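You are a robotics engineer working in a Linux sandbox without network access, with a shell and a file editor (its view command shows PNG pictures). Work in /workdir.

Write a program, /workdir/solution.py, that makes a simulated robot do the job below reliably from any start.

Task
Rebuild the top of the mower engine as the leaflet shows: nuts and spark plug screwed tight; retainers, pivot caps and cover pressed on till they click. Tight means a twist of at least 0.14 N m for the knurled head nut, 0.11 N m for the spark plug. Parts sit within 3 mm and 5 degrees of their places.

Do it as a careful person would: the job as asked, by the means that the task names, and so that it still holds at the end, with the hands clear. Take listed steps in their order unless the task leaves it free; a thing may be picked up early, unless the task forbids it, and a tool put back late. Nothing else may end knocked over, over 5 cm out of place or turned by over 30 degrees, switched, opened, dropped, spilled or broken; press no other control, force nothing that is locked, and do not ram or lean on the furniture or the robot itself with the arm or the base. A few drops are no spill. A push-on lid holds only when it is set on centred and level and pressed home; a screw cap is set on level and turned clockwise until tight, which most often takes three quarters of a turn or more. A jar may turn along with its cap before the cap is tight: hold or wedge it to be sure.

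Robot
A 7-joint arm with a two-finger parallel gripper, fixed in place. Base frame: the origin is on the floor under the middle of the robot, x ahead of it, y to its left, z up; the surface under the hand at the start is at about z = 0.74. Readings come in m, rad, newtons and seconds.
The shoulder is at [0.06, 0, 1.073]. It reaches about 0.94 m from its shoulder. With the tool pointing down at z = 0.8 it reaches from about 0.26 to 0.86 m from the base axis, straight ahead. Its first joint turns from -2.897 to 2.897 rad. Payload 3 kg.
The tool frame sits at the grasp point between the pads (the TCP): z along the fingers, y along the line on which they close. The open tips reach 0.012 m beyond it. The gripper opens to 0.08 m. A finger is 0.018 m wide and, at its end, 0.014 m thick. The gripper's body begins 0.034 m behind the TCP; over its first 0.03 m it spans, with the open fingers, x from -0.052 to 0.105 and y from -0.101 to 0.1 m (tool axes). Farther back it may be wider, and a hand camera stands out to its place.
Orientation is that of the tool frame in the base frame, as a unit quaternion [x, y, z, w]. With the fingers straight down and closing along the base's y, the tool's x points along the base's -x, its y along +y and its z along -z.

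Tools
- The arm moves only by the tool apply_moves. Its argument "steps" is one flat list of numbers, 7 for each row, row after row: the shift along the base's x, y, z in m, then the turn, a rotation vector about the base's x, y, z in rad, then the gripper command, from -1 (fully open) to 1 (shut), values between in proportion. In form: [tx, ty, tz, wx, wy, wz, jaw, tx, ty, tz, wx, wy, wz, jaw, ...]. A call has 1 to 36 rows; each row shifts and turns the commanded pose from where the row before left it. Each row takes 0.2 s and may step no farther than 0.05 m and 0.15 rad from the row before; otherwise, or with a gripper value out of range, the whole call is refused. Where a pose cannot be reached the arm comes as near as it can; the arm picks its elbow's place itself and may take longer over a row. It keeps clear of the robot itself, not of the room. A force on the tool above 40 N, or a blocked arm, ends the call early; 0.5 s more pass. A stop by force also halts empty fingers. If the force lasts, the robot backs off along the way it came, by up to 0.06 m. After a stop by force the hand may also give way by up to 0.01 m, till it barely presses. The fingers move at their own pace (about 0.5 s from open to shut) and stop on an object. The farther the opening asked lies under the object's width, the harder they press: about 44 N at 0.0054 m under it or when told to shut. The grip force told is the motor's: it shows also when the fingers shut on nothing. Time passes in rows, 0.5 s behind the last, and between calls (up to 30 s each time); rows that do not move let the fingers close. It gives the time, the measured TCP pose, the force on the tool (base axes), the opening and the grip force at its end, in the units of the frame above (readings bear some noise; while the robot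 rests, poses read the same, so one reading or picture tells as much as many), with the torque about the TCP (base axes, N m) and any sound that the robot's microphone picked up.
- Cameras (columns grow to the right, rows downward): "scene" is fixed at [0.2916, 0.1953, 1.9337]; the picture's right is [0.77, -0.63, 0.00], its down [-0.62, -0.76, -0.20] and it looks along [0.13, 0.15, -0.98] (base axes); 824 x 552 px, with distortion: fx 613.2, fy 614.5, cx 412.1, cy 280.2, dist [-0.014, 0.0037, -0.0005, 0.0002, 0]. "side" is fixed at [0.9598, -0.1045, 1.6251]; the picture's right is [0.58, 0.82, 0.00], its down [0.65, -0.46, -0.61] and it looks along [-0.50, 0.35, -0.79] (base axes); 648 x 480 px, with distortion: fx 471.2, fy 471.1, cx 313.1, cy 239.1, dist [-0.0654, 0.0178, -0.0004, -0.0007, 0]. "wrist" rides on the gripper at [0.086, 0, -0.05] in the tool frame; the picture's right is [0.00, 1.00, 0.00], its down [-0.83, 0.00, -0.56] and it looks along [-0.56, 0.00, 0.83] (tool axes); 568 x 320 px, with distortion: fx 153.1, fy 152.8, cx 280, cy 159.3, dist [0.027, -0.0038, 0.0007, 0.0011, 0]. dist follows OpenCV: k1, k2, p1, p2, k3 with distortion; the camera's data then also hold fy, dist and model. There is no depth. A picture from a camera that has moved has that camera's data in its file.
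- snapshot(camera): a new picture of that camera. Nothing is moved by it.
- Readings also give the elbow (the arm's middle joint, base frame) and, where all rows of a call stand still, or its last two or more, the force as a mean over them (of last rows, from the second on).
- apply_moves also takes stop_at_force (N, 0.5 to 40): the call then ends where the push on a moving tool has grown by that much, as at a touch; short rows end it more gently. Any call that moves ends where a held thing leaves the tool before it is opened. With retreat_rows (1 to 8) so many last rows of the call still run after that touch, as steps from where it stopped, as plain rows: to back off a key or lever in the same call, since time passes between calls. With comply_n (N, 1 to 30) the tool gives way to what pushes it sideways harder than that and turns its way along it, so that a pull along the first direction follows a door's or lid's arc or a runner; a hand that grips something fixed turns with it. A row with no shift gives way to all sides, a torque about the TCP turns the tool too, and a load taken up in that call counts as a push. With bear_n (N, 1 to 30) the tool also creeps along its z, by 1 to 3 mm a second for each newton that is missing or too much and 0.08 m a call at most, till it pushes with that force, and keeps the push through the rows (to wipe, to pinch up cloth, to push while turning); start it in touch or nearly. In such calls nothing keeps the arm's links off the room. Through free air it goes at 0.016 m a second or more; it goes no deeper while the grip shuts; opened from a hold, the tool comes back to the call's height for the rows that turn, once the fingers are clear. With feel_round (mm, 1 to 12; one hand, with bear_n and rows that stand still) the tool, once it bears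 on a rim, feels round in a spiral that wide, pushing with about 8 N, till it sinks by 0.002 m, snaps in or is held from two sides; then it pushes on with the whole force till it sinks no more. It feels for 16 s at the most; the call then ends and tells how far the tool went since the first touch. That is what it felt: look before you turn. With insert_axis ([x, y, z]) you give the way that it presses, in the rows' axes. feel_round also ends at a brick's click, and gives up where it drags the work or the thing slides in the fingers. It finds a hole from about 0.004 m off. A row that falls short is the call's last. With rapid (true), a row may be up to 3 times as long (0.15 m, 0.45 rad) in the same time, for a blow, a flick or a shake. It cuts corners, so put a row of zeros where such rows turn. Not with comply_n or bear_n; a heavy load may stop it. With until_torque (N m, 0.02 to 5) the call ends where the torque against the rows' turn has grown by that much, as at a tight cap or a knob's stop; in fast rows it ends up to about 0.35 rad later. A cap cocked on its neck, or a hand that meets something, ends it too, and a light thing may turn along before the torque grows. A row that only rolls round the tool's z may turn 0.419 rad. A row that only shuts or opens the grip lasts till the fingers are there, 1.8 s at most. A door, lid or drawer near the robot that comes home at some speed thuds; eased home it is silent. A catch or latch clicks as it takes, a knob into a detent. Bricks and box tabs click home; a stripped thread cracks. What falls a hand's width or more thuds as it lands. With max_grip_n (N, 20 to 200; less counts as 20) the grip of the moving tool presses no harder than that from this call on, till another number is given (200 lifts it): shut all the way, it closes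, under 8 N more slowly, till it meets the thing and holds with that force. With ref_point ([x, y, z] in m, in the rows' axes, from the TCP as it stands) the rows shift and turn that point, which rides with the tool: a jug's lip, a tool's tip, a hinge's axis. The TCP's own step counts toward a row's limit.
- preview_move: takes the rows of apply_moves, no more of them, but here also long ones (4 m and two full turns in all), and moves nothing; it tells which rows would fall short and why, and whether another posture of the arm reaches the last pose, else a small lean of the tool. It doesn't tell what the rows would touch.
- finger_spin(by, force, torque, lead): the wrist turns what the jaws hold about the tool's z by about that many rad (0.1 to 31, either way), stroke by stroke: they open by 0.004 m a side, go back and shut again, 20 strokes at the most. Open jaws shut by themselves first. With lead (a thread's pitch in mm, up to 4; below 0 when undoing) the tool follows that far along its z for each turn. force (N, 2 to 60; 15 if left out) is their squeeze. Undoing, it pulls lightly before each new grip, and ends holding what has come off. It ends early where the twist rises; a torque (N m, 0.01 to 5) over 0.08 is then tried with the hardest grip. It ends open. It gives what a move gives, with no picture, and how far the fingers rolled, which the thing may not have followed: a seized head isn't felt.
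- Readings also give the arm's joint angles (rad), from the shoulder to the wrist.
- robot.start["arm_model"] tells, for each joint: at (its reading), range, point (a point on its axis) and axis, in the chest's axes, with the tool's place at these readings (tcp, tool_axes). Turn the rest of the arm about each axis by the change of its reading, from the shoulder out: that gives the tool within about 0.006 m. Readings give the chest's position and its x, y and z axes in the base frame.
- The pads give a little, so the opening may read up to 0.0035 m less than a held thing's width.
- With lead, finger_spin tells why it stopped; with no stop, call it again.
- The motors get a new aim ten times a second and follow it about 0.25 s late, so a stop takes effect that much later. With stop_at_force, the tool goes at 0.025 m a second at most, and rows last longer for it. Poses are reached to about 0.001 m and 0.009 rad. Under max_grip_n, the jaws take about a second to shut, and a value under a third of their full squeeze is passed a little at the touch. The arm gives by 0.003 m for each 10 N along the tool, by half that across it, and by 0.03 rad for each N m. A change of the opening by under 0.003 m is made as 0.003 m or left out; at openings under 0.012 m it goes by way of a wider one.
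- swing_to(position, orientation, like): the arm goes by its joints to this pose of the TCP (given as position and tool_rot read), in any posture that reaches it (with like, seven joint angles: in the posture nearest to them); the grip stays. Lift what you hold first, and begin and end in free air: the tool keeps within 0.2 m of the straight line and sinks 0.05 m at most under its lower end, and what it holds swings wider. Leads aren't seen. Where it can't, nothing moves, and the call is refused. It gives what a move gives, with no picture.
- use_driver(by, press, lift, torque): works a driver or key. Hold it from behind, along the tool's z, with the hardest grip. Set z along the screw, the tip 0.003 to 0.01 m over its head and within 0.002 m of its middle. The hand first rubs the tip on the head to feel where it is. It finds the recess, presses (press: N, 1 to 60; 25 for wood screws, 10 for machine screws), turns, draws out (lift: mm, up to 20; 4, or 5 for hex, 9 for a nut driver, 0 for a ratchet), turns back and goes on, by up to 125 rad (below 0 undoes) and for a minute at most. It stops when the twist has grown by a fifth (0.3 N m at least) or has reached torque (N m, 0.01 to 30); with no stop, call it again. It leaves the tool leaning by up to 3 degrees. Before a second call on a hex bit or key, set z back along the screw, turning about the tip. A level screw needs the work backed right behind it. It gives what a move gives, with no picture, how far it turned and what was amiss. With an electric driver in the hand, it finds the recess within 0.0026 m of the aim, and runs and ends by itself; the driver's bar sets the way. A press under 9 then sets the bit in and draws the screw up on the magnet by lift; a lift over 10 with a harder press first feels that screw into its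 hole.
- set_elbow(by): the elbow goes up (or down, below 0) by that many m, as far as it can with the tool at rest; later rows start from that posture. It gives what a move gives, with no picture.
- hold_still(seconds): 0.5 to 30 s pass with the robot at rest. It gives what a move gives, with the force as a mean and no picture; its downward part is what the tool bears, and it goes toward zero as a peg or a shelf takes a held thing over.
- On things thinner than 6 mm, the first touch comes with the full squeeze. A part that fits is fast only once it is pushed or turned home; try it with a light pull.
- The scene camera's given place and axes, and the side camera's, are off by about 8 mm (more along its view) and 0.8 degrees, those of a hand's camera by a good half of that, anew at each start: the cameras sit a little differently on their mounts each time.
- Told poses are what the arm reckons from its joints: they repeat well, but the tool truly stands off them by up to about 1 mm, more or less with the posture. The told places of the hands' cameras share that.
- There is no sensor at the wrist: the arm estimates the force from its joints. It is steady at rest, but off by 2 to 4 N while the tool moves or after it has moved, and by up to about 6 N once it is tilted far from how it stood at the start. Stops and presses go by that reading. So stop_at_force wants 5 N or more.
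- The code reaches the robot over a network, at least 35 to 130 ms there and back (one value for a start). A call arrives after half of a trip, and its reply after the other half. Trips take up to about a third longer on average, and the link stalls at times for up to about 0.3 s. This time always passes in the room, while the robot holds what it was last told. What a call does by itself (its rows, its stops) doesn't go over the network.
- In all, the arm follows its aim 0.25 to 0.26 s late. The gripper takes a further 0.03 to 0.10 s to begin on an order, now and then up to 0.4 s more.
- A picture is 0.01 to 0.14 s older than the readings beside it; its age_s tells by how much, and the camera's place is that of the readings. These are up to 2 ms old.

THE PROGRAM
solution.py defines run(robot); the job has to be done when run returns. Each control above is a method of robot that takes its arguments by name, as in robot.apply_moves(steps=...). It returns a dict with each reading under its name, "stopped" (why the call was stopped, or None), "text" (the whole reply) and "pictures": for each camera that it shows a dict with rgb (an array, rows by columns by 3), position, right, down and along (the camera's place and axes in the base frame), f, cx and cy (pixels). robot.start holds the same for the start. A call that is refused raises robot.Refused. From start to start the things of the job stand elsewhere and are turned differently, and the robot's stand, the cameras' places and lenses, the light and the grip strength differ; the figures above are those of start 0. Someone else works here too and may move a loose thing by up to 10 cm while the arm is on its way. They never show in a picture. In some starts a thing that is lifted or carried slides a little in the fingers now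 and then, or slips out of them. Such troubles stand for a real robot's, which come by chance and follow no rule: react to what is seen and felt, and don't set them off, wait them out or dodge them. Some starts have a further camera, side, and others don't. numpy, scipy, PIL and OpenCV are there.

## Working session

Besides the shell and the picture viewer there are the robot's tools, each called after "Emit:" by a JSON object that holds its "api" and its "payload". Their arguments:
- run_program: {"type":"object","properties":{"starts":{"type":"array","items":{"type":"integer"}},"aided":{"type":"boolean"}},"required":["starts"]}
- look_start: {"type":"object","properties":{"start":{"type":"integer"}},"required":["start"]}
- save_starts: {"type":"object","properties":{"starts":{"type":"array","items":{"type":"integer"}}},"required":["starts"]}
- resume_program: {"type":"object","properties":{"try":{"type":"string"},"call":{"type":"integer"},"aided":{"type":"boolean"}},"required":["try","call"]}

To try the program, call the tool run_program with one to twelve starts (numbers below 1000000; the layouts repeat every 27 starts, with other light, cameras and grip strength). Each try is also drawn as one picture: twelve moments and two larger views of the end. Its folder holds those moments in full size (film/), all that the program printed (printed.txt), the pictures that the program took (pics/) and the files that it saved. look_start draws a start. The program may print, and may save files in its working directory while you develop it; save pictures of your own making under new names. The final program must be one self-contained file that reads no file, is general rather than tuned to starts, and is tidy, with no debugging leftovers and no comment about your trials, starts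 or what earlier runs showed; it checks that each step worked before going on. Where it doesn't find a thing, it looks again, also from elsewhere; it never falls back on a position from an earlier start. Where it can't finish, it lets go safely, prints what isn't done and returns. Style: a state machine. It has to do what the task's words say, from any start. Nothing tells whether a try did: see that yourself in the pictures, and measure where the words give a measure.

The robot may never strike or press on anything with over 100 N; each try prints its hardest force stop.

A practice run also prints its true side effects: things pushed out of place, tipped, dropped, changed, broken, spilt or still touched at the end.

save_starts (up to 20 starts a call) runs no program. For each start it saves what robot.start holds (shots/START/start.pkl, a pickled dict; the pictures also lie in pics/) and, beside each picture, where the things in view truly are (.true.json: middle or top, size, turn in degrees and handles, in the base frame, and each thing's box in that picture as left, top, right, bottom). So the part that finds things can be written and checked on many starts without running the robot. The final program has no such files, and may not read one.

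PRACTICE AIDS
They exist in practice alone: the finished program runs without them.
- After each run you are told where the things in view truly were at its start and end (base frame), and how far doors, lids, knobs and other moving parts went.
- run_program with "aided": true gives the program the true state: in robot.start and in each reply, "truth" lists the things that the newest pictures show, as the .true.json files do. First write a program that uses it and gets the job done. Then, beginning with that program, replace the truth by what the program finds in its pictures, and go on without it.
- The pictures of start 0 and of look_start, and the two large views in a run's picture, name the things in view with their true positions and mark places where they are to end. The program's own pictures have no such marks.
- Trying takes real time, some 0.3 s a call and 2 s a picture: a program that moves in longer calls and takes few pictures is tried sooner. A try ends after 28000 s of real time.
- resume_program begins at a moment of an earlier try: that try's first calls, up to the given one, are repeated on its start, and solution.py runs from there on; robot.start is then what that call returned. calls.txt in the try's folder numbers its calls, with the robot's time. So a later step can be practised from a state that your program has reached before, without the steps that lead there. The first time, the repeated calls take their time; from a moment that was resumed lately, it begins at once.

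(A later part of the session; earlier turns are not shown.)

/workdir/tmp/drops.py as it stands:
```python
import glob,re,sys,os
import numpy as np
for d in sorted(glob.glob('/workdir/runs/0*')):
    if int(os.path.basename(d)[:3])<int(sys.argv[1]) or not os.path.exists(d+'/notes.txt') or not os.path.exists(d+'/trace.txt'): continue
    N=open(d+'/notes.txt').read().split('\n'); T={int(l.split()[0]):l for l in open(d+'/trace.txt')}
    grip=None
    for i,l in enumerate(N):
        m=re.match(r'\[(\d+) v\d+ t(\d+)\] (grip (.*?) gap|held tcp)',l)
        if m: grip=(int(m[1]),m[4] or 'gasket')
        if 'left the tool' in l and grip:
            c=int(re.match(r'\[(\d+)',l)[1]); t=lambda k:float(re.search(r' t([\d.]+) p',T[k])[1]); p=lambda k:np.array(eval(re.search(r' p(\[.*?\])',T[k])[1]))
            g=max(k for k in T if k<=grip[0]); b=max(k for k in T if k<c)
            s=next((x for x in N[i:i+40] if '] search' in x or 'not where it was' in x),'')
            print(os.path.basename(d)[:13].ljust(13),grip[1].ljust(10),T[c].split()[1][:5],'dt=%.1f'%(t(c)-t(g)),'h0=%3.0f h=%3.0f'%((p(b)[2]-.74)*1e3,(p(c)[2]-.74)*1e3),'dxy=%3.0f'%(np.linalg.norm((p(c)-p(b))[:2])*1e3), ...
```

Emit:
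{"api": "run_program", "payload": {"starts": [108,109,110,115,116,124,129,130,95,93,86,22], "aided": true}}

```text
start 108: the program ran to its end; ended at 2088 s after 1176 calls; force stops 0; side effects: none; picture: runs/065_start108/film.png
truly, at the start (base frame, m): copper head gasket middle [0.352, 0.639, 0.755], turned -45.0 degrees; cylinder head middle [0.282, 0.479, 0.78], turned 61.0 degrees; push rod middle [0.792, 0.309, 0.808], turned -55.0 degrees; valve spring middle [0.792, 0.112, 0.75], turned -63.0 degrees; rocker arm middle [0.493, 0.662, 0.745], turned -95.0 degrees; push rod middle [0.821, 0.265, 0.808], turned -55.0 degrees; valve spring middle [0.622, 0.263, 0.75], turned -72.0 degrees; rocker arm middle [0.112, 0.561, 0.745], turned -97.0 degrees; knurled head nut middle [0.645, 0.06, 0.749], turned 83.0 degrees; knurled head nut middle [0.571, 0.204, 0.749], turned 74.0 degrees; knurled head nut middle [0.703, 0.12, 0.749], turned -41.0 degrees; knurled head nut middle [0.389, 0.279, 0.749], turned 146.0 degrees; spark plug middle [0.472, 0.281, 0.75], turned -160.0 degrees; spring retainer middle [0.594, 0.497, 0.744], turned -80.0 degrees; spring retainer middle [0.773, 0.195, 0.744], turned 91.0 degrees; red pivot cap middle [0.69, 0.368, 0.748], turned 101.0 degrees
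truly, at the end (base frame, m): copper head gasket middle [0.492, 0.422, 0.901], turned -45.0 degrees; cylinder head middle [0.493, 0.423, 0.942], turned -45.0 degrees; push rod middle [0.535, 0.441, 0.903], turned -45.0 degrees; valve spring middle [0.474, 0.426, 0.945], turned 24.0 degrees; rocker arm middle [0.493, 0.446, 0.971], turned 135.0 degrees; push rod middle [0.513, 0.464, 0.903], turned -45.0 degrees; valve spring middle [0.498, 0.404, 0.945], turned -158.0 degrees; rocker arm middle [0.516, 0.423, 0.971], turned 135.0 degrees; knurled head nut middle [0.496, 0.358, 0.944], turned -123.0 degrees; knurled head nut middle [0.429, 0.426, 0.944], turned -137.0 degrees; knurled head nut middle [0.475, 0.472, 0.944], turned 116.0 degrees; knurled head nut middle [0.543, 0.404, 0.944], turned -29.0 degrees; spark plug middle [0.462, 0.392, 0.958], turned -165.0 degrees; spring retainer middle [0.475, 0.427, 0.96], turned 7.0 degrees; spring retainer middle [0.497, 0.404, 0.96], turned 69.0 degrees; red pivot cap middle [0.494, 0.446, 0.978], turned -119.0 degrees
Trouble: the gasket did not tip up.
Trouble: the fingers did not close on the retainer as they should.
Trouble: the arm was stopped on its way.
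The engine's top is rebuilt.

start 109: the program ran to its end; ended at 2837 s after 1566 calls; force stops 0; side effects: none; picture: runs/065_start109/film.png
truly, at the start (base frame, m): copper head gasket middle [0.602, 0.422, 0.755], turned -98.0 degrees; cylinder head middle [0.445, 0.407, 0.78], turned -93.0 degrees; push rod middle [0.645, -0.057, 0.808], turned -82.0 degrees; valve spring middle [0.63, -0.195, 0.75], turned 171.0 degrees; rocker arm middle [0.379, 0.65, 0.745], turned -133.0 degrees; push rod middle [0.651, -0.109, 0.808], turned -82.0 degrees; valve spring middle [0.474, -0.031, 0.75], turned -6.0 degrees; rocker arm middle [0.42, 0.261, 0.745], turned 174.0 degrees; knurled head nut middle [0.56, 0.028, 0.749], turned 115.0 degrees; knurled head nut middle [0.552, -0.074, 0.749], turned -113.0 degrees; knurled head nut middle [0.475, -0.227, 0.749], turned -165.0 degrees; knurled head nut middle [0.349, 0.083, 0.749], turned 63.0 degrees; spark plug middle [0.697, 0.106, 0.75], turned 115.0 degrees; spring retainer middle [0.364, 0.142, 0.744], turned 81.0 degrees; spring retainer middle [0.409, 0.097, 0.744], turned 92.0 degrees; red pivot cap middle [0.557, -0.209, 0.748], turned 95.0 degrees
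truly, at the end (base frame, m): copper head gasket middle [0.546, 0.2, 0.901], turned -90.0 degrees; cylinder head middle [0.548, 0.201, 0.942], turned -90.0 degrees; push rod middle [0.591, 0.184, 0.903], turned -90.0 degrees; valve spring middle [0.538, 0.186, 0.945], turned 68.0 degrees; rocker arm middle [0.564, 0.185, 0.971], turned 90.0 degrees; push rod middle [0.591, 0.217, 0.903], turned -102.0 degrees; valve spring middle [0.536, 0.217, 0.945], turned 143.0 degrees; rocker arm middle [0.563, 0.418, 0.745], turned -63.0 degrees; knurled head nut middle [0.504, 0.248, 0.944], turned -137.0 degrees; knurled head nut middle [0.57, 0.248, 0.944], turned 47.0 degrees; knurled head nut middle [0.504, 0.152, 0.944], turned 90.0 degrees; knurled head nut middle [0.57, 0.152, 0.944], turned -152.0 degrees; spark plug middle [0.504, 0.201, 0.958], turned -177.0 degrees; spring retainer middle [0.538, 0.185, 0.96], turned 67.0 degrees; spring retainer middle [0.538, 0.217, 0.96], turned 157.0 degrees; red pivot cap middle [0.557, -0.209, 0.748], turned 95.0 degrees
Trouble: the arm was stopped on its way.
Trouble: the arm finds no way to swing.
Trouble: the arm was stopped on its way.
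Trouble: a swing was stopped.
Trouble: the rocker is not where it was.
Trouble: the arm was stopped on its way.
Trouble: no rocker is in sight.
Trouble: no rocker is in sight.
Trouble: no rocker is in sight.
Trouble: no rocker is in sight.
Trouble: no rocker is in sight.
Trouble: no rocker is in sight.
Not done: rocker, pivot cap, pivot cap, cover.

start 110: the program ran to its end; ended at 911 s after 389 calls; force stops 0; side effects: none; picture: runs/065_start110/film.png
truly, at the start (base frame, m): copper head gasket middle [0.754, 0.218, 0.755], turned -101.0 degrees; cylinder head middle [0.573, 0.184, 0.78], turned 51.0 degrees; push rod middle [0.855, -0.284, 0.808], turned -111.0 degrees; valve spring middle [0.747, -0.151, 0.75], turned 159.0 degrees; rocker arm middle [0.782, 0.427, 0.745], turned 1.0 degrees; push rod middle [0.835, -0.333, 0.808], turned -111.0 degrees; valve spring middle [0.545, -0.155, 0.75], turned -154.0 degrees; rocker arm middle [0.634, 0.499, 0.745], turned 131.0 degrees; knurled head nut middle [0.578, -0.387, 0.749], turned 160.0 degrees; knurled head nut middle [0.549, 0.014, 0.749], turned -110.0 degrees; knurled head nut middle [0.585, -0.343, 0.749], turned 153.0 degrees; knurled head nut middle [0.678, -0.248, 0.749], turned 52.0 degrees; spark plug middle [0.627, -0.147, 0.75], turned -75.0 degrees; spring retainer middle [0.677, -0.349, 0.744], turned 23.0 degrees; spring retainer middle [0.524, -0.359, 0.744], turned 109.0 degrees; red pivot cap middle [0.541, -0.267, 0.748], turned -44.0 degrees
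truly, at the end (base frame, m): copper head gasket middle [0.698, -0.001, 0.901], turned -90.0 degrees; cylinder head middle [0.667, -0.565, 0.78], turned -45.0 degrees; push rod middle [0.855, -0.284, 0.808], turned -111.0 degrees; valve spring middle [0.747, -0.151, 0.75], turned 159.0 degrees; rocker arm middle [0.782, 0.427, 0.745], turned 1.0 degrees; push rod middle [0.835, -0.333, 0.808], turned -111.0 degrees; valve spring middle [0.545, -0.155, 0.75], turned -154.0 degrees; rocker arm middle [0.634, 0.499, 0.745], turned 131.0 degrees; knurled head nut middle [0.578, -0.387, 0.749], turned 160.0 degrees; knurled head nut middle [0.549, 0.014, 0.749], turned -110.0 degrees; knurled head nut middle [0.585, -0.343, 0.749], turned 153.0 degrees; knurled head nut middle [0.678, -0.248, 0.749], turned 52.0 degrees; spark plug middle [0.627, -0.147, 0.75], turned -75.0 degrees; spring retainer middle [0.677, -0.349, 0.744], turned 23.0 degrees; spring retainer middle [0.524, -0.359, 0.744], turned 109.0 degrees; red pivot cap middle [0.541, -0.267, 0.748], turned -44.0 degrees
Trouble: the head cannot be reached.
Trouble: the head cannot be reached.
Trouble: the head cannot be reached.
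Trouble: the head cannot be reached.
Trouble: the head cannot be reached.
Trouble: the head cannot be reached.
Trouble: the head cannot be reached.
Trouble: the head cannot be reached.
Trouble: the head cannot be reached.
Trouble: there is no way to take the head to its place.
Not done: head, nut, nut, nut, nut, spark plug, spring, spring, retainer, retainer, push rod, push rod, rocker, rocker, pivot cap, pivot cap, cover.

start 115: the program ran to its end; ended at 2020 s after 1143 calls; force stops 0; side effects: none; picture: runs/065_start115/film.png
truly, at the start (base frame, m): copper head gasket middle [0.219, 0.649, 0.755], turned -54.0 degrees; cylinder head middle [0.056, 0.56, 0.78], turned -17.0 degrees; push rod middle [0.599, 0.321, 0.808], turned -39.0 degrees; valve spring middle [0.496, 0.193, 0.75], turned -144.0 degrees; rocker arm middle [0.022, 0.799, 0.745], turned -59.0 degrees; push rod middle [0.639, 0.287, 0.808], turned -39.0 degrees; valve spring middle [0.19, 0.338, 0.75], turned -85.0 degrees; rocker arm middle [0.165, 0.797, 0.745], turned -50.0 degrees; knurled head nut middle [0.348, 0.28, 0.749], turned -128.0 degrees; knurled head nut middle [0.176, 0.401, 0.749], turned 161.0 degrees; knurled head nut middle [0.568, 0.238, 0.749], turned 146.0 degrees; knurled head nut middle [0.596, 0.207, 0.749], turned -75.0 degrees; spark plug middle [0.483, 0.491, 0.75], turned -111.0 degrees; spring retainer middle [0.297, 0.284, 0.744], turned -127.0 degrees; spring retainer middle [0.667, 0.233, 0.744], turned 15.0 degrees; red pivot cap middle [0.237, 0.35, 0.748], turned 122.0 degrees
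truly, at the end (base frame, m): copper head gasket middle [0.315, 0.458, 0.901], turned -45.0 degrees; cylinder head middle [0.316, 0.458, 0.942], turned -45.0 degrees; push rod middle [0.358, 0.478, 0.903], turned -45.0 degrees; valve spring middle [0.298, 0.461, 0.945], turned 170.0 degrees; rocker arm middle [0.339, 0.458, 0.971], turned 135.0 degrees; push rod middle [0.335, 0.5, 0.903], turned -45.0 degrees; valve spring middle [0.32, 0.439, 0.945], turned -148.0 degrees; rocker arm middle [0.316, 0.481, 0.971], turned 135.0 degrees; knurled head nut middle [0.298, 0.508, 0.944], turned -78.0 degrees; knurled head nut middle [0.32, 0.393, 0.944], turned -87.0 degrees; knurled head nut middle [0.366, 0.44, 0.944], turned -116.0 degrees; knurled head nut middle [0.252, 0.461, 0.944], turned 41.0 degrees; spark plug middle [0.285, 0.427, 0.958], turned -133.0 degrees; spring retainer middle [0.32, 0.439, 0.96], turned 127.0 degrees; spring retainer middle [0.298, 0.462, 0.96], turned 104.0 degrees; red pivot cap middle [0.339, 0.458, 0.978], turned -152.0 degrees
The engine's top is rebuilt.

start 116: the program ran to its end; ended at 2992 s after 1617 calls; force stops 0; side effects: none; picture: runs/065_start116/film.png
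truly, at the start (base frame, m): copper head gasket middle [0.5, 0.654, 0.755], turned -97.0 degrees; cylinder head middle [0.295, 0.591, 0.78], turned -85.0 degrees; push rod middle [0.495, 0.126, 0.808], turned -71.0 degrees; valve spring middle [0.63, 0.381, 0.75], turned 129.0 degrees; rocker arm middle [0.392, 0.641, 0.745], turned 15.0 degrees; push rod middle [0.51, 0.076, 0.808], turned -71.0 degrees; valve spring middle [0.315, 0.323, 0.75], turned -33.0 degrees; rocker arm middle [0.656, 0.436, 0.745], turned -109.0 degrees; knurled head nut middle [0.31, 0.187, 0.749], turned -180.0 degrees; knurled head nut middle [0.584, 0.337, 0.749], turned -119.0 degrees; knurled head nut middle [0.388, -0.028, 0.749], turned -100.0 degrees; knurled head nut middle [0.609, 0.167, 0.749], turned -116.0 degrees; spark plug middle [0.601, 0.262, 0.75], turned 27.0 degrees; spring retainer middle [0.335, 0.25, 0.744], turned -14.0 degrees; spring retainer middle [0.337, -0.053, 0.744], turned 31.0 degrees; red pivot cap middle [0.335, 0.042, 0.748], turned 14.0 degrees
truly, at the end (base frame, m): copper head gasket middle [0.446, 0.401, 0.901], turned -90.0 degrees; cylinder head middle [0.447, 0.399, 0.942], turned -90.0 degrees; push rod middle [0.491, 0.383, 0.903], turned -78.0 degrees; valve spring middle [0.438, 0.415, 0.945], turned 172.0 degrees; rocker arm middle [0.464, 0.383, 0.971], turned -91.0 degrees; push rod middle [0.491, 0.415, 0.903], turned -90.0 degrees; valve spring middle [0.437, 0.383, 0.945], turned -95.0 degrees; rocker arm middle [0.681, 0.214, 0.748], turned 140.0 degrees; knurled head nut middle [0.47, 0.352, 0.944], turned -95.0 degrees; knurled head nut middle [0.404, 0.448, 0.944], turned -4.0 degrees; knurled head nut middle [0.404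, 0.352, 0.944], turned 1.0 degrees; knurled head nut middle [0.47, 0.448, 0.944], turned -49.0 degrees; spark plug middle [0.403, 0.4, 0.958], turned -173.0 degrees; spring retainer middle [0.437, 0.415, 0.96], turned -21.0 degrees; spring retainer middle [0.437, 0.383, 0.96], turned -24.0 degrees; red pivot cap middle [0.335, 0.042, 0.748], turned 14.0 degrees
Trouble: the arm was stopped on its way.
Trouble: the arm finds no way to swing.
Trouble: the arm was stopped on its way.
Trouble: the rocker is not where it was.
Trouble: no rocker is in sight.
Trouble: no rocker is in sight.
Trouble: no rocker is in sight.
Trouble: no rocker is in sight.
Trouble: no rocker is in sight.
Trouble: no rocker is in sight.
Trouble: no rocker is in sight.
Trouble: no rocker is in sight.
Not done: rocker, pivot cap, pivot cap, cover.

start 124: the program ran to its end; ended at 3560 s after 1934 calls; force stops 0; side effects: none; picture: runs/065_start124/film.png
truly, at the start (base frame, m): copper head gasket middle [0.297, 0.677, 0.755], turned -33.0 degrees; cylinder head middle [0.146, 0.537, 0.78], turned -60.0 degrees; push rod middle [0.64, 0.289, 0.808], turned -54.0 degrees; valve spring middle [0.214, 0.42, 0.75], turned 37.0 degrees; rocker arm middle [0.242, 0.816, 0.745], turned 105.0 degrees; push rod middle [0.669, 0.246, 0.808], turned -54.0 degrees; valve spring middle [0.723, 0.212, 0.75], turned -121.0 degrees; rocker arm middle [0.159, 0.75, 0.745], turned 76.0 degrees; knurled head nut middle [0.524, 0.184, 0.749], turned -122.0 degrees; knurled head nut middle [0.571, 0.428, 0.749], turned -121.0 degrees; knurled head nut middle [0.552, 0.256, 0.749], turned -95.0 degrees; knurled head nut middle [0.351, 0.278, 0.749], turned 136.0 degrees; spark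 plug middle [0.574, 0.361, 0.75], turned -47.0 degrees; spring retainer middle [0.611, 0.013, 0.744], turned 5.0 degrees; spring retainer middle [0.57, 0.156, 0.744], turned 39.0 degrees; red pivot cap middle [0.477, 0.568, 0.748], turned 104.0 degrees
truly, at the end (base frame, m): copper head gasket middle [0.386, 0.458, 0.901], turned -45.0 degrees; cylinder head middle [0.388, 0.458, 0.942], turned -45.0 degrees; push rod middle [0.429, 0.477, 0.903], turned -45.0 degrees; valve spring middle [0.369, 0.462, 0.945], turned -143.0 degrees; rocker arm middle [0.41, 0.459, 0.971], turned -45.0 degrees; push rod middle [0.407, 0.501, 0.903], turned -45.0 degrees; valve spring middle [0.392, 0.439, 0.945], turned 77.0 degrees; rocker arm middle [0.692, 0.089, 0.745], turned 6.0 degrees; knurled head nut middle [0.437, 0.44, 0.944], turned 16.0 degrees; knurled head nut middle [0.322, 0.461, 0.944], turned 112.0 degrees; knurled head nut middle [0.369, 0.508, 0.944], turned 66.0 degrees; knurled head nut middle [0.39, 0.393, 0.944], turned -127.0 degrees; spark plug middle [0.356, 0.427, 0.958], turned -155.0 degrees; spring retainer middle [0.392, 0.44, 0.96], turned 6.0 degrees; spring retainer middle [0.369, 0.462, 0.96], turned 129.0 degrees; red pivot cap middle [0.477, 0.568, 0.748], turned 104.0 degrees
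Trouble: a swing was stopped.
Trouble: the arm was stopped on its way.
Trouble: the spark plug is not where it was.
Trouble: the spark plug does not go into its hole.
Trouble: the spark plug does not go into its hole.
Trouble: the arm was stopped on its way.
Trouble: no rocker is in sight.
Trouble: no rocker is in sight.
Trouble: no rocker is in sight.
Trouble: no rocker is in sight.
Trouble: no rocker is in sight.
Trouble: no rocker is in sight.
Trouble: no rocker is in sight.
Trouble: no rocker is in sight.
Trouble: no rocker is in sight.
Trouble: no rocker is in sight.
Not done: rocker, pivot cap, pivot cap, cover.

start 129: the program ran to its end; ended at 2459 s after 1325 calls; force stops 0; side effects: none; picture: runs/065_start129/film.png
truly, at the start (base frame, m): copper head gasket middle [0.395, 0.555, 0.755], turned -64.0 degrees; cylinder head middle [0.24, 0.427, 0.78], turned -53.0 degrees; push rod middle [0.733, 0.193, 0.808], turned -45.0 degrees; valve spring middle [0.744, 0.065, 0.75], turned -127.0 degrees; rocker arm middle [0.235, 0.824, 0.745], turned 3.0 degrees; push rod middle [0.769, 0.154, 0.808], turned -45.0 degrees; valve spring middle [0.713, 0.023, 0.75], turned 139.0 degrees; rocker arm middle [0.311, 0.663, 0.745], turned -30.0 degrees; knurled head nut middle [0.707, 0.428, 0.749], turned 14.0 degrees; knurled head nut middle [0.579, 0.005, 0.749], turned 105.0 degrees; knurled head nut middle [0.615, 0.193, 0.749], turned -68.0 degrees; knurled head nut middle [0.643, 0.28, 0.749], turned 164.0 degrees; spark plug middle [0.807, 0.184, 0.75], turned 22.0 degrees; spring retainer middle [0.625, 0.073, 0.744], turned 13.0 degrees; spring retainer middle [0.77, 0.324, 0.744], turned -80.0 degrees; red pivot cap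 middle [0.651, 0.408, 0.748], turned -93.0 degrees
truly, at the end (base frame, m): copper head gasket middle [0.492, 0.352, 0.901], turned -44.0 degrees; cylinder head middle [0.493, 0.351, 0.942], turned -45.0 degrees; push rod middle [0.536, 0.371, 0.903], turned -32.0 degrees; valve spring middle [0.476, 0.355, 0.945], turned -37.0 degrees; push rod middle [0.513, 0.394, 0.903], turned -42.0 degrees; valve spring middle [0.498, 0.332, 0.945], turned 96.0 degrees; rocker arm middle [0.517, 0.352, 0.971], turned -46.0 degrees; knurled head nut middle [0.475, 0.402, 0.944], turned 22.0 degrees; knurled head nut middle [0.543, 0.334, 0.944], turned -83.0 degrees; knurled head nut middle [0.496, 0.287, 0.944], turned 1.0 degrees; knurled head nut middle [0.429, 0.355, 0.944], turned -47.0 degrees; spark plug middle [0.462, 0.32, 0.958], turned -166.0 degrees; spring retainer middle [0.498, 0.333, 0.96], turned 21.0 degrees; spring retainer middle [0.475, 0.355, 0.96], turned -144.0 degrees; red pivot cap middle [0.494, 0.374, 0.978], turned 46.0 degrees; red pivot cap middle [0.517, 0.352, 0.978], turned 17.0 degrees
Trouble: the arm was stopped on its way.
Trouble: the fingers did not close on the spark plug as they should.
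Trouble: the fingers did not close on the spark plug as they should.
Trouble: the spark plug is not where it was.
Trouble: the arm was stopped on its way.
The engine's top is rebuilt.

start 130: the program ran to its end; ended at 2095 s after 1151 calls; force stops 0; side effects: none; picture: runs/065_start130/film.png
truly, at the start (base frame, m): copper head gasket middle [0.171, 0.592, 0.755], turned -44.0 degrees; cylinder head middle [0.001, 0.665, 0.78], turned 40.0 degrees; push rod middle [0.58, 0.33, 0.808], turned -13.0 degrees; valve spring middle [0.393, 0.147, 0.75], turned 37.0 degrees; rocker arm middle [0.268, 0.657, 0.745], turned -126.0 degrees; push rod middle [0.631, 0.318, 0.808], turned -13.0 degrees; valve spring middle [0.422, 0.315, 0.75], turned -4.0 degrees; rocker arm middle [0.135, 0.774, 0.745], turned -21.0 degrees; knurled head nut middle [0.543, 0.085, 0.749], turned -165.0 degrees; knurled head nut middle [0.465, 0.288, 0.749], turned 32.0 degrees; knurled head nut middle [0.213, 0.307, 0.749], turned -20.0 degrees; knurled head nut middle [0.308, 0.245, 0.749], turned -125.0 degrees; spark plug middle [0.674, 0.37, 0.75], turned 45.0 degrees; spring retainer middle [0.517, 0.23, 0.744], turned 177.0 degrees; spring retainer middle [0.464, 0.501, 0.744], turned -167.0 degrees; red pivot cap middle [0.578, 0.117, 0.748], turned -64.0 degrees
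truly, at the end (base frame, m): copper head gasket middle [0.316, 0.457, 0.901], turned -45.0 degrees; cylinder head middle [0.316, 0.458, 0.942], turned -45.0 degrees; push rod middle [0.358, 0.478, 0.903], turned -45.0 degrees; valve spring middle [0.321, 0.441, 0.945], turned -127.0 degrees; rocker arm middle [0.341, 0.459, 0.971], turned 135.0 degrees; push rod middle [0.336, 0.5, 0.903], turned -45.0 degrees; valve spring middle [0.299, 0.463, 0.945], turned 68.0 degrees; rocker arm middle [0.318, 0.482, 0.971], turned 135.0 degrees; knurled head nut middle [0.366, 0.44, 0.944], turned -87.0 degrees; knurled head nut middle [0.298, 0.508, 0.944], turned 69.0 degrees; knurled head nut middle [0.252, 0.461, 0.944], turned 149.0 degrees; knurled head nut middle [0.32, 0.393, 0.944], turned -100.0 degrees; spark plug middle [0.285, 0.427, 0.958], turned -160.0 degrees; spring retainer middle [0.321, 0.44, 0.96], turned 176.0 degrees; red pivot cap middle [0.34, 0.459, 0.978], turned 68.0 degrees; red pivot cap middle [0.317, 0.481, 0.978], turned 25.0 degrees
The engine's top is rebuilt.

start 95: the program ran to its end; ended at 2111 s after 1187 calls; force stops 0; side effects: none; picture: runs/065_start95/film.png
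truly, at the start (base frame, m): copper head gasket middle [0.362, 0.643, 0.755], turned -51.0 degrees; cylinder head middle [0.196, 0.551, 0.78], turned -101.0 degrees; push rod middle [0.698, 0.239, 0.808], turned -52.0 degrees; valve spring middle [0.582, 0.303, 0.75], turned 174.0 degrees; rocker arm middle [0.147, 0.755, 0.745], turned -154.0 degrees; push rod middle [0.729, 0.197, 0.808], turned -52.0 degrees; valve spring middle [0.829, 0.155, 0.75], turned -177.0 degrees; rocker arm middle [0.237, 0.753, 0.745], turned -96.0 degrees; knurled head nut middle [0.547, 0.199, 0.749], turned 156.0 degrees; knurled head nut middle [0.586, 0.094, 0.749], turned 91.0 degrees; knurled head nut middle [0.577, 0.154, 0.749], turned -144.0 degrees; knurled head nut middle [0.591, 0.232, 0.749], turned -25.0 degrees; spark plug middle [0.511, 0.127, 0.75], turned -65.0 degrees; spring retainer middle [0.837, 0.257, 0.744], turned 70.0 degrees; spring retainer middle [0.829, 0.343, 0.744], turned 171.0 degrees; red pivot cap middle [0.361, 0.365, 0.748], turned -65.0 degrees
truly, at the end (base frame, m): copper head gasket middle [0.457, 0.458, 0.901], turned -45.0 degrees; cylinder head middle [0.458, 0.458, 0.942], turned -45.0 degrees; push rod middle [0.501, 0.478, 0.903], turned -45.0 degrees; valve spring middle [0.44, 0.463, 0.945], turned 173.0 degrees; rocker arm middle [0.459, 0.482, 0.971], turned 135.0 degrees; push rod middle [0.477, 0.5, 0.903], turned -32.0 degrees; valve spring middle [0.463, 0.44, 0.945], turned -132.0 degrees; rocker arm middle [0.482, 0.459, 0.971], turned 135.0 degrees; knurled head nut middle [0.508, 0.44, 0.944], turned -70.0 degrees; knurled head nut middle [0.393, 0.461, 0.944], turned -112.0 degrees; knurled head nut middle [0.461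, 0.393, 0.944], turned 5.0 degrees; knurled head nut middle [0.44, 0.508, 0.944], turned 139.0 degrees; spark plug middle [0.427, 0.427, 0.958], turned -175.0 degrees; spring retainer middle [0.462, 0.44, 0.96], turned 68.0 degrees; spring retainer middle [0.44, 0.463, 0.96], turned -159.0 degrees; red pivot cap middle [0.481, 0.459, 0.978], turned 24.0 degrees
Trouble: the arm was stopped on its way.
The engine's top is rebuilt.

start 93: the program ran to its end; ended at 2846 s after 1480 calls; force stops 0; side effects: none; picture: runs/065_start93/film.png
truly, at the start (base frame, m): copper head gasket middle [0.795, 0.163, 0.755], turned -106.0 degrees; cylinder head middle [0.563, 0.13, 0.78], turned -174.0 degrees; push rod middle [0.796, -0.328, 0.808], turned -72.0 degrees; valve spring middle [0.717, -0.484, 0.75], turned -2.0 degrees; rocker arm middle [0.577, 0.45, 0.745], turned -63.0 degrees; push rod middle [0.81, -0.379, 0.808], turned -73.0 degrees; valve spring middle [0.609, -0.215, 0.75], turned -101.0 degrees; rocker arm middle [0.839, 0.291, 0.745], turned 18.0 degrees; knurled head nut middle [0.535, -0.015, 0.749], turned 24.0 degrees; knurled head nut middle [0.697, -0.225, 0.749], turned 153.0 degrees; knurled head nut middle [0.583, -0.354, 0.749], turned -89.0 degrees; knurled head nut middle [0.626, -0.396, 0.749], turned -29.0 degrees; spark plug middle [0.854, -0.355, 0.75], turned -171.0 degrees; spring retainer middle [0.528, -0.092, 0.744], turned -74.0 degrees; spring retainer middle [0.616, -0.513, 0.744], turned -23.0 degrees; red pivot cap middle [0.76, -0.214, 0.748], turned -126.0 degrees
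truly, at the end (base frame, m): copper head gasket middle [0.697, -0.05, 0.901], turned -90.0 degrees; cylinder head middle [0.696, -0.051, 0.942], turned -90.0 degrees; push rod middle [0.74, -0.035, 0.903], turned -93.0 degrees; valve spring middle [0.687, -0.035, 0.945], turned -32.0 degrees; rocker arm middle [0.713, -0.068, 0.971], turned 90.0 degrees; push rod middle [0.74, -0.067, 0.903], turned -91.0 degrees; valve spring middle [0.687, -0.068, 0.945], turned 168.0 degrees; rocker arm middle [0.713, -0.035, 0.971], turned -90.0 degrees; knurled head nut middle [0.72, -0.002, 0.944], turned 168.0 degrees; knurled head nut middle [0.72, -0.098, 0.944], turned -72.0 degrees; knurled head nut middle [0.654, -0.098, 0.944], turned 21.0 degrees; knurled head nut middle [0.654, -0.002, 0.944], turned 89.0 degrees; spark plug middle [0.652, -0.051, 0.958], turned 149.0 degrees; spring retainer middle [0.686, -0.067, 0.96], turned -89.0 degrees; spring retainer middle [0.686, -0.035, 0.96], turned 33.0 degrees; red pivot cap middle [0.713, -0.035, 0.978], turned -21.0 degrees
Trouble: the fingers met something on their way to the gasket's stand.
Trouble: the arm was stopped on its way.
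Trouble: the arm was stopped on its way.
Trouble: the arm was stopped on its way.
Trouble: the arm was stopped on its way.
The engine's top is rebuilt.

start 86: the program ran to its end; ended at 2575 s after 1373 calls; force stops 0; side effects: none; picture: runs/065_start86/film.png
truly, at the start (base frame, m): copper head gasket middle [0.745, 0.125, 0.755], turned -90.0 degrees; cylinder head middle [0.587, 0.19, 0.78], turned -56.0 degrees; push rod middle [0.719, -0.414, 0.808], turned -95.0 degrees; valve spring middle [0.552, -0.259, 0.75], turned -64.0 degrees; rocker arm middle [0.577, 0.053, 0.745], turned 72.0 degrees; push rod middle [0.713, -0.466, 0.808], turned -95.0 degrees; valve spring middle [0.505, -0.244, 0.75], turned -97.0 degrees; rocker arm middle [0.556, 0.324, 0.745], turned 80.0 degrees; knurled head nut middle [0.595, -0.253, 0.749], turned 114.0 degrees; knurled head nut middle [0.645, -0.385, 0.749], turned -179.0 degrees; knurled head nut middle [0.531, -0.337, 0.749], turned 115.0 degrees; knurled head nut middle [0.531, -0.55, 0.749], turned 135.0 degrees; spark plug middle [0.59, -0.073, 0.75], turned 178.0 degrees; spring retainer middle [0.628, -0.49, 0.744], turned -158.0 degrees; spring retainer middle [0.807, -0.279, 0.744], turned -19.0 degrees; red pivot cap middle [0.821, -0.207, 0.748], turned -1.0 degrees
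truly, at the end (base frame, m): copper head gasket middle [0.696, -0.1, 0.901], turned -90.0 degrees; cylinder head middle [0.698, -0.101, 0.942], turned -90.0 degrees; push rod middle [0.74, -0.117, 0.903], turned -100.0 degrees; valve spring middle [0.687, -0.086, 0.945], turned -21.0 degrees; rocker arm middle [0.714, -0.117, 0.971], turned -90.0 degrees; push rod middle [0.741, -0.084, 0.903], turned -90.0 degrees; valve spring middle [0.688, -0.117, 0.945], turned -142.0 degrees; rocker arm middle [0.714, -0.085, 0.971], turned -90.0 degrees; knurled head nut middle [0.72, -0.052, 0.944], turned 180.0 degrees; knurled head nut middle [0.72, -0.148, 0.944], turned -46.0 degrees; knurled head nut middle [0.654, -0.148, 0.944], turned -133.0 degrees; knurled head nut middle [0.654, -0.052, 0.944], turned -115.0 degrees; spark plug middle [0.654, -0.101, 0.958], turned 140.0 degrees; spring retainer middle [0.688, -0.117, 0.96], turned 158.0 degrees; red pivot cap middle [0.715, -0.117, 0.978], turned 14.0 degrees; valve cover middle [0.714, -0.101, 0.971], turned 91.0 degrees
Trouble: the arm was stopped on its way.
Trouble: the arm was stopped on its way.
Trouble: the arm was stopped on its way.
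Trouble: the arm was stopped on its way.
The engine's top is rebuilt.

start 22: the program ran to its end; ended at 2144 s after 1173 calls; force stops 0; side effects: none; picture: runs/065_start22/film.png
truly, at the start (base frame, m): copper head gasket middle [0.171, 0.592, 0.755], turned -44.0 degrees; cylinder head middle [0.001, 0.665, 0.78], turned 40.0 degrees; push rod middle [0.58, 0.331, 0.808], turned -13.0 degrees; valve spring middle [0.393, 0.147, 0.75], turned 37.0 degrees; rocker arm middle [0.268, 0.657, 0.745], turned -126.0 degrees; push rod middle [0.631, 0.318, 0.808], turned -13.0 degrees; valve spring middle [0.421, 0.316, 0.75], turned -4.0 degrees; rocker arm middle [0.135, 0.774, 0.745], turned -21.0 degrees; knurled head nut middle [0.543, 0.085, 0.749], turned -165.0 degrees; knurled head nut middle [0.465, 0.288, 0.749], turned 32.0 degrees; knurled head nut middle [0.213, 0.307, 0.749], turned -20.0 degrees; knurled head nut middle [0.308, 0.245, 0.749], turned -125.0 degrees; spark plug middle [0.674, 0.37, 0.75], turned 45.0 degrees; spring retainer middle [0.517, 0.23, 0.744], turned 177.0 degrees; spring retainer middle [0.464, 0.501, 0.744], turned -167.0 degrees; red pivot cap middle [0.578, 0.117, 0.748], turned -64.0 degrees
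truly, at the end (base frame, m): copper head gasket middle [0.317, 0.457, 0.901], turned -45.0 degrees; cylinder head middle [0.316, 0.459, 0.942], turned -45.0 degrees; push rod middle [0.358, 0.479, 0.903], turned -45.0 degrees; valve spring middle [0.32, 0.441, 0.945], turned 7.0 degrees; rocker arm middle [0.34, 0.459, 0.971], turned 135.0 degrees; push rod middle [0.336, 0.501, 0.903], turned -45.0 degrees; valve spring middle [0.298, 0.464, 0.945], turned 84.0 degrees; rocker arm middle [0.317, 0.483, 0.971], turned 135.0 degrees; knurled head nut middle [0.366, 0.44, 0.944], turned -29.0 degrees; knurled head nut middle [0.298, 0.508, 0.944], turned 136.0 degrees; knurled head nut middle [0.252, 0.461, 0.944], turned 153.0 degrees; knurled head nut middle [0.32, 0.393, 0.944], turned -49.0 degrees; spark plug middle [0.285, 0.428, 0.958], turned -150.0 degrees; spring retainer middle [0.32, 0.44, 0.96], turned 111.0 degrees; red pivot cap middle [0.339, 0.46, 0.978], turned 68.0 degrees; red pivot cap middle [0.317, 0.482, 0.978], turned 115.0 degrees
Trouble: the arm was stopped on its way.
The engine's top is rebuilt.
```

```bash
cd /workdir; python tmp/drops.py 65; for s in 109 116 124; do echo == $s; grep -n "TROUBLE\|search\|refused\|relocate\|grip \|== SURVEY" runs/065_start$s/notes.txt | cut -d: -f2- | cut -c1-170 | grep -v "grip nut\|grip spring\|grip retainer" | head -44; done
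```

```text
065_start108  cover      apply dt=1.5 h0= 50 h=100 dxy=  1 search cover moved=2.6 at=(-469.9,-96.6,-160.0) tilt=0.00
065_start109  cover      apply dt=1.8 h0= 51 h=102 dxy=  1 search cover moved=7.1 at=(-349.6,51.6,-160.0) tilt=0.00
065_start109  rocker     apply dt=4.2 h0= 65 h= 65 dxy=102 search rocker moved=38.6 at=(-126.9,-114.8,-160.0) tilt=0.00
065_start109  rocker     swing dt=13.3 h0=362 h=357 dxy=  2 TROUBLE the rocker is not where it was 
065_start109  rocker     apply dt=4.3 h0= 65 h= 65 dxy=103 search rocker moved=30.1 at=(-226.1,10.6,-160.0) tilt=0.00
065_start116  head       apply dt=18.5 h0=372 h=261 dxy=  1 
065_start116  rocker     apply dt=5.4 h0= 64 h=312 dxy=  0 search rocker moved=40.2 at=(157.1,233.4,-160.0) tilt=0.00
065_start124  nut        swing dt=17.0 h0=343 h=343 dxy=  2 search nut moved=0.00 at=(-250.4,-57.9,-160.0) tilt=0.00
065_start124  nut        apply dt=4.6 h0= 68 h=247 dxy=  1 search nut moved=2.5 at=(-248.4,-58.3,-160.0) tilt=0.00
065_start124  spring     apply dt=4.4 h0= 74 h=242 dxy=  0 search spring moved=0.00 at=(412.3,71.5,-160.0) tilt=0.00
065_start129  rocker     apply dt=1.5 h0= 14 h= 63 dxy=  1 search rocker moved=0.78 at=(-349.9,97.9,-160.0) tilt=0.00
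065_start129  rocker     apply dt=1.3 h0= 14 h= 63 dxy=  1 search rocker moved=5.2 at=(-257.6,-88.8,-160.0) tilt=0.00
065_start22   nut        apply dt=4.4 h0= 68 h= 68 dxy=158 search nut moved=29.2 at=(304.0,-49.3,-160.0) tilt=0.00
065_start86   retainer   apply dt=14.0 h0=342 h=123 dxy=  1 search retainer moved=2.5 at=(201.9,-41.2,-160.0) tilt=0.00
065_start86   rocker     apply dt=1.5 h0= 13 h= 64 dxy=  1 search rocker moved=1.29 at=(-423.5,-131.2,-160.0) tilt=0.00
065_start86   rocker     apply dt=6.1 h0=110 h= 68 dxy=  1 search rocker moved=0.79 at=(-360.0,-119.5,-160.0) tilt=0.00
065_start86   pivot cap  apply dt=15.2 h0=344 h=343 dxy= 96 search pivot cap moved=167.8 at=(213.6,102.4,-160.0) tilt=0.00
065_start93   head       apply dt=1.6 h0= 48 h= 99 dxy=  1 search head moved=0.87 at=(259.4,-20.4,-160.0) tilt=0.00
065_start93   nut        apply dt=1.5 h0= 18 h= 68 dxy=  0 search nut moved=22.4 at=(365.1,-73.5,-160.0) tilt=0.00
065_start93   retainer   apply dt=5.2 h0= 65 h= 65 dxy=206 search retainer moved=30.4 at=(289.1,-49.0,-160.0) tilt=0.00
065_start93   rocker     apply dt=1.6 h0= 16 h= 64 dxy= 16 search rocker moved=10.9 at=(-338.7,150.3,-160.0) tilt=0.00
065_start95   retainer   apply dt=5.5 h0= 64 h=281 dxy=100 search retainer moved=10.3 at=(302.1,94.7,-160.0) tilt=0.00
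== 109
[32 v7 t55] == SURVEY gasket cpu=1.68 wall=25.5
[64 v15 t122] relocate head at=(-208.3,-103.0,-126.0)
[73 v16 t138] grip head gap=60.0 force=30.5 miss=(0.10,-0.00,-0.20) cost=0.00
[85 v16 t170] relocate cover at=(-356.6,53.4,-160.0)
[95 v17 t190] grip cover gap=67.0 force=29.8 miss=(-0.50,0.00,-0.40) cost=0.00
[96 v17 t191] TROUBLE the arm was stopped on its way 
[102 v18 t203] search cover moved=7.1 at=(-349.6,51.6,-160.0) tilt=0.00
[110 v20 t221] relocate cover at=(-350.1,52.0,-160.0)
[117 v21 t234] grip cover gap=67.0 force=29.6 miss=(0.16,-0.00,0.20) cost=0.00
[210 v31 t422] grip head gap=60.0 force=29.6 miss=(-0.37,0.00,0.10) cost=0.00
[471 v40 t898] swing refused a=(-1.96,0.76,2.4,2.5,-0.53,1.25,1.01) b=(0.29,-0.53,-0.00,2.6,0.00,1.11,-2.3)
[471 v40 t898] swing refused a=(-1.96,0.76,2.4,2.5,-0.53,1.25,1.01) b=(0.28,0.13,-0.00,1.77,0.00,1.24,-0.94)
[471 v40 t898] swing refused a=(-1.96,0.76,2.4,2.5,-0.53,1.25,1.01) b=(0.32,0.12,-0.00,1.68,0.00,1.34,-0.17)
[471 v40 t898] TROUBLE the arm finds no way to swing 
[597 v42 t1105] relocate nut at=(172.4,23.0,-160.0)
[732 v49 t1356] grip spark plug gap=11.0 force=29.9 miss=(0.09,0.00,0.43) cost=0
[960 v64 t1744] grip push rod gap=5.0 force=30.0 miss=(-0.03,-0.00,0.37) cost=0.00
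[987 v67 t1798] grip push rod gap=5.0 force=30.5 miss=(0.15,0.00,0.18) cost=0.00
[1016 v70 t1855] grip rocker gap=15.5 force=30.1 miss=(-0.17,0.00,0.00) cost=0.00
[1030 v72 t1885] relocate rocker at=(-62.6,-116.2,-160.0)
[1042 v73 t1903] grip rocker gap=65.0 force=30.0 miss=(-0.59,0.00,0.19) cost=15.0
[1044 v73 t1908] TROUBLE the arm was stopped on its way 
[1050 v74 t1919] search rocker moved=38.6 at=(-126.9,-114.8,-160.0) tilt=0.00
[1058 v76 t1936] relocate rocker at=(-129.3,-121.1,-152.0)
[1066 v77 t1950] grip rocker gap=65.5 force=29.9 miss=(-0.24,0.00,-0.30) cost=0.00
[1085 v78 t1978] grip rocker gap=65.5 force=29.8 miss=(0.78,-0.00,0.17) cost=0
[1089 v78 t1992] TROUBLE a swing was stopped 
[1095 v79 t2004] TROUBLE the rocker is not where it was 
[1096 v79 t2008] == SURVEY rocker cpu=45.3 wall=1167.7
[1168 v96 t2138] grip rocker gap=15.5 force=30.1 miss=(-0.38,0.00,-0.10) cost=0.00
[1170 v96 t2142] TROUBLE the arm was stopped on its way 
[1176 v97 t2156] search rocker moved=30.1 at=(-226.1,10.6,-160.0) tilt=0.00
[1184 v99 t2175] == SURVEY rocker cpu=61.0 wall=1235.6
[1246 v115 t2279] TROUBLE no rocker is in sight 
[1247 v115 t2288] == SURVEY rocker cpu=72.7 wall=1280.4
[1309 v131 t2388] TROUBLE no rocker is in sight 
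[1310 v131 t2397] == SURVEY rocker cpu=84.5 wall=1325.9
[1372 v147 t2497] TROUBLE no rocker is in sight 
[1373 v147 t2506] == SURVEY rocker cpu=96.3 wall=1372.8
[1435 v163 t2610] TROUBLE no rocker is in sight 
[1436 v163 t2619] == SURVEY rocker cpu=107.7 wall=1421.9
[1498 v179 t2717] TROUBLE no rocker is in sight 
[1499 v179 t2726] == SURVEY rocker cpu=119.7 wall=1467.7
[1561 v195 t2825] TROUBLE no rocker is in sight 
== 116
[30 v7 t50] == SURVEY gasket cpu=1.80 wall=26.5
[62 v15 t119] relocate head at=(-189.7,-153.3,-126.0)
[72 v16 t138] grip head gap=59.8 force=36.1 miss=(-0.01,-0.00,0.20) cost=0.00
[85 v16 t170] relocate cover at=(-396.2,-114.2,-160.0)
[93 v17 t185] grip cover gap=66.9 force=36.2 miss=(0.17,-0.00,0.51) cost=9.0
[107 v17 t224] relocate rocker at=(-241.7,-46.2,-160.0)
[115 v18 t240] grip rocker gap=15.4 force=36.2 miss=(0.14,0.00,-0.50) cost=0.00
[213 v29 t440] grip head gap=59.8 force=35.7 miss=(-0.07,-0.00,0.10) cost=0.00
[220 v29 t458] TROUBLE the arm was stopped on its way 
[600 v40 t1105] relocate nut at=(62.1,147.7,-160.0)
[723 v47 t1340] grip spark plug gap=10.9 force=36.1 miss=(-0.13,-0.00,-0.09) cost=0
[860 v52 t1567] relocate spring at=(19.5,192.6,-160.0)
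[916 v57 t1689] swing refused a=(-2.3,-0.52,1.92,1.74,0.51,1.26,-0.51) b=(-0.18,0.22,0.00,1.76,-0.00,1.16,1.58)
[916 v57 t1689] swing refused a=(-2.3,-0.52,1.92,1.74,0.51,1.26,-0.51) b=(-0.18,0.22,-0.00,1.18,-0.00,1.75,0.69)
[916 v57 t1689] swing refused a=(-2.3,-0.52,1.92,1.74,0.51,1.26,-0.51) b=(-0.13,0.42,0.00,0.60,-0.00,2.1,0.21)
[916 v57 t1689] TROUBLE the arm finds no way to swing 
[972 v64 t1797] grip push rod gap=5.1 force=36.1 miss=(-0.42,0.00,0.15) cost=0.00
[997 v67 t1848] grip push rod gap=4.8 force=35.7 miss=(0.26,-0.00,0.21) cost=0.00
[1022 v70 t1899] grip rocker gap=15.4 force=35.7 miss=(0.29,-0.00,0.00) cost=0.00
[1035 v72 t1929] relocate rocker at=(-36.8,218.4,-160.0)
[1043 v73 t1944] grip rocker gap=65.0 force=35.8 miss=(-0.28,0.00,0.13) cost=15.0
[1067 v74 t1989] grip rocker gap=15.4 force=36.1 miss=(0.02,-0.00,0.20) cost=0.00
[1069 v74 t1994] TROUBLE the arm was stopped on its way 
[1075 v75 t2004] search rocker moved=40.2 at=(157.1,233.4,-160.0) tilt=0.00
[1093 v78 t2046] grip rocker gap=65.6 force=36.1 miss=(-0.16,-0.00,-0.28) cost=0
[1108 v79 t2082] TROUBLE the rocker is not where it was 
[1109 v79 t2085] == SURVEY rocker cpu=47.6 wall=1118.6
[1171 v95 t2190] TROUBLE no rocker is in sight 
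[1172 v95 t2200] == SURVEY rocker cpu=60.2 wall=1166.6
[1234 v111 t2306] TROUBLE no rocker is in sight 
[1235 v111 t2316] == SURVEY rocker cpu=72.9 wall=1212.5
[1297 v127 t2416] TROUBLE no rocker is in sight 
[1298 v127 t2426] == SURVEY rocker cpu=85.5 wall=1257.7
[1360 v143 t2528] TROUBLE no rocker is in sight 
[1361 v143 t2538] == SURVEY rocker cpu=98.0 wall=1304.0
[1423 v159 t2641] TROUBLE no rocker is in sight 
[1424 v159 t2651] == SURVEY rocker cpu=110.4 wall=1352.4
[1486 v175 t2753] TROUBLE no rocker is in sight 
[1487 v175 t2764] == SURVEY rocker cpu=123.2 wall=1400.1
[1549 v191 t2866] TROUBLE no rocker is in sight 
[1550 v191 t2877] == SURVEY rocker cpu=136.4 wall=1450.1
[1612 v207 t2980] TROUBLE no rocker is in sight 
== 124
[30 v7 t51] == SURVEY gasket cpu=1.76 wall=27.1
[62 v15 t116] relocate rocker at=(-366.6,56.8,-160.0)
[72 v16 t132] grip rocker gap=15.3 force=36.2 miss=(0.11,-0.00,-0.10) cost=0.00
[146 v26 t272] grip head gap=59.8 force=36.5 miss=(-0.26,0.00,-0.20) cost=0.00
[521 v37 t933] relocate nut at=(152.7,119.3,-160.0)
[537 v38 t979] TROUBLE a swing was stopped 
[543 v39 t992] search nut moved=0.00 at=(-250.4,-57.9,-160.0) tilt=0.00
[563 v42 t1032] TROUBLE the arm was stopped on its way 
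[569 v43 t1043] search nut moved=2.5 at=(-248.4,-58.3,-160.0) tilt=0.00
[679 v50 t1242] relocate spark plug at=(208.3,105.3,-150.0)
[683 v51 t1252] search spark plug moved=173.6 at=(373.8,232.3,-160.0) tilt=0.00
[691 v53 t1272] TROUBLE the spark plug is not where it was 
[692 v53 t1276] == SURVEY spark plug cpu=85.2 wall=743.6
[772 v73 t1432] relocate spark plug at=(206.2,106.3,-150.0)
[782 v74 t1452] grip spark plug gap=69.1 force=37.4 miss=(-0.22,0.00,0.04) cost=35.0
[806 v75 t1495] grip spark plug gap=10.9 force=37.0 miss=(1.19,0.00,-1.73) cost=0
[819 v76 t1542] TROUBLE the spark plug does not go into its hole 
[826 v77 t1569] TROUBLE the spark plug does not go into its hole 
[837 v77 t1596] == SURVEY spark plug cpu=111.6 wall=907.1
[925 v98 t1767] grip spark plug gap=10.8 force=36.6 miss=(-0.18,-0.00,0.24) cost=0
[1049 v103 t1954] search spring moved=94.0 at=(-6.0,-111.3,-160.0) tilt=0.00
[1071 v106 t1994] TROUBLE the arm was stopped on its way 
[1077 v107 t2006] search spring moved=0.00 at=(412.3,71.5,-160.0) tilt=0.00
[1085 v109 t2024] == SURVEY spring cpu=140.6 wall=1109.7
[1179 v130 t2210] relocate spring at=(-7.7,-113.1,-160.0)
[1284 v141 t2416] grip push rod gap=4.8 force=36.9 miss=(-0.15,0.00,-0.25) cost=0.00
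[1311 v144 t2466] grip push rod gap=4.8 force=36.5 miss=(0.26,0.00,0.01) cost=0.00
[1327 v146 t2502] relocate rocker at=(-355.0,163.2,-160.0)
[1337 v147 t2518] grip rocker gap=15.0 force=37.0 miss=(0.78,0.00,0.21) cost=19.0
[1352 v148 t2543] grip rocker gap=15.3 force=36.7 miss=(0.33,0.00,0.00) cost=0.00
[1365 v150 t2568] TROUBLE no rocker is in sight 
[1366 v150 t2572] == SURVEY rocker cpu=165.6 wall=1360.3
[1428 v166 t2674] TROUBLE no rocker is in sight 
[1429 v166 t2683] == SURVEY rocker cpu=177.4 wall=1406.3
[1491 v182 t2782] TROUBLE no rocker is in sight 
[1492 v182 t2792] == SURVEY rocker cpu=190.0 wall=1453.3
[1554 v198 t2890] TROUBLE no rocker is in sight 
[1555 v198 t2900] == SURVEY rocker cpu=202.8 wall=1507.5
[1617 v214 t2999] TROUBLE no rocker is in sight 
[1618 v214 t3008] == SURVEY rocker cpu=215.5 wall=1559.3
[1680 v230 t3109] TROUBLE no rocker is in sight 
[1681 v230 t3118] == SURVEY rocker cpu=227.6 wall=1608.1
[1743 v246 t3219] TROUBLE no rocker is in sight 
[1744 v246 t3229] == SURVEY rocker cpu=240.0 wall=1653.9
```

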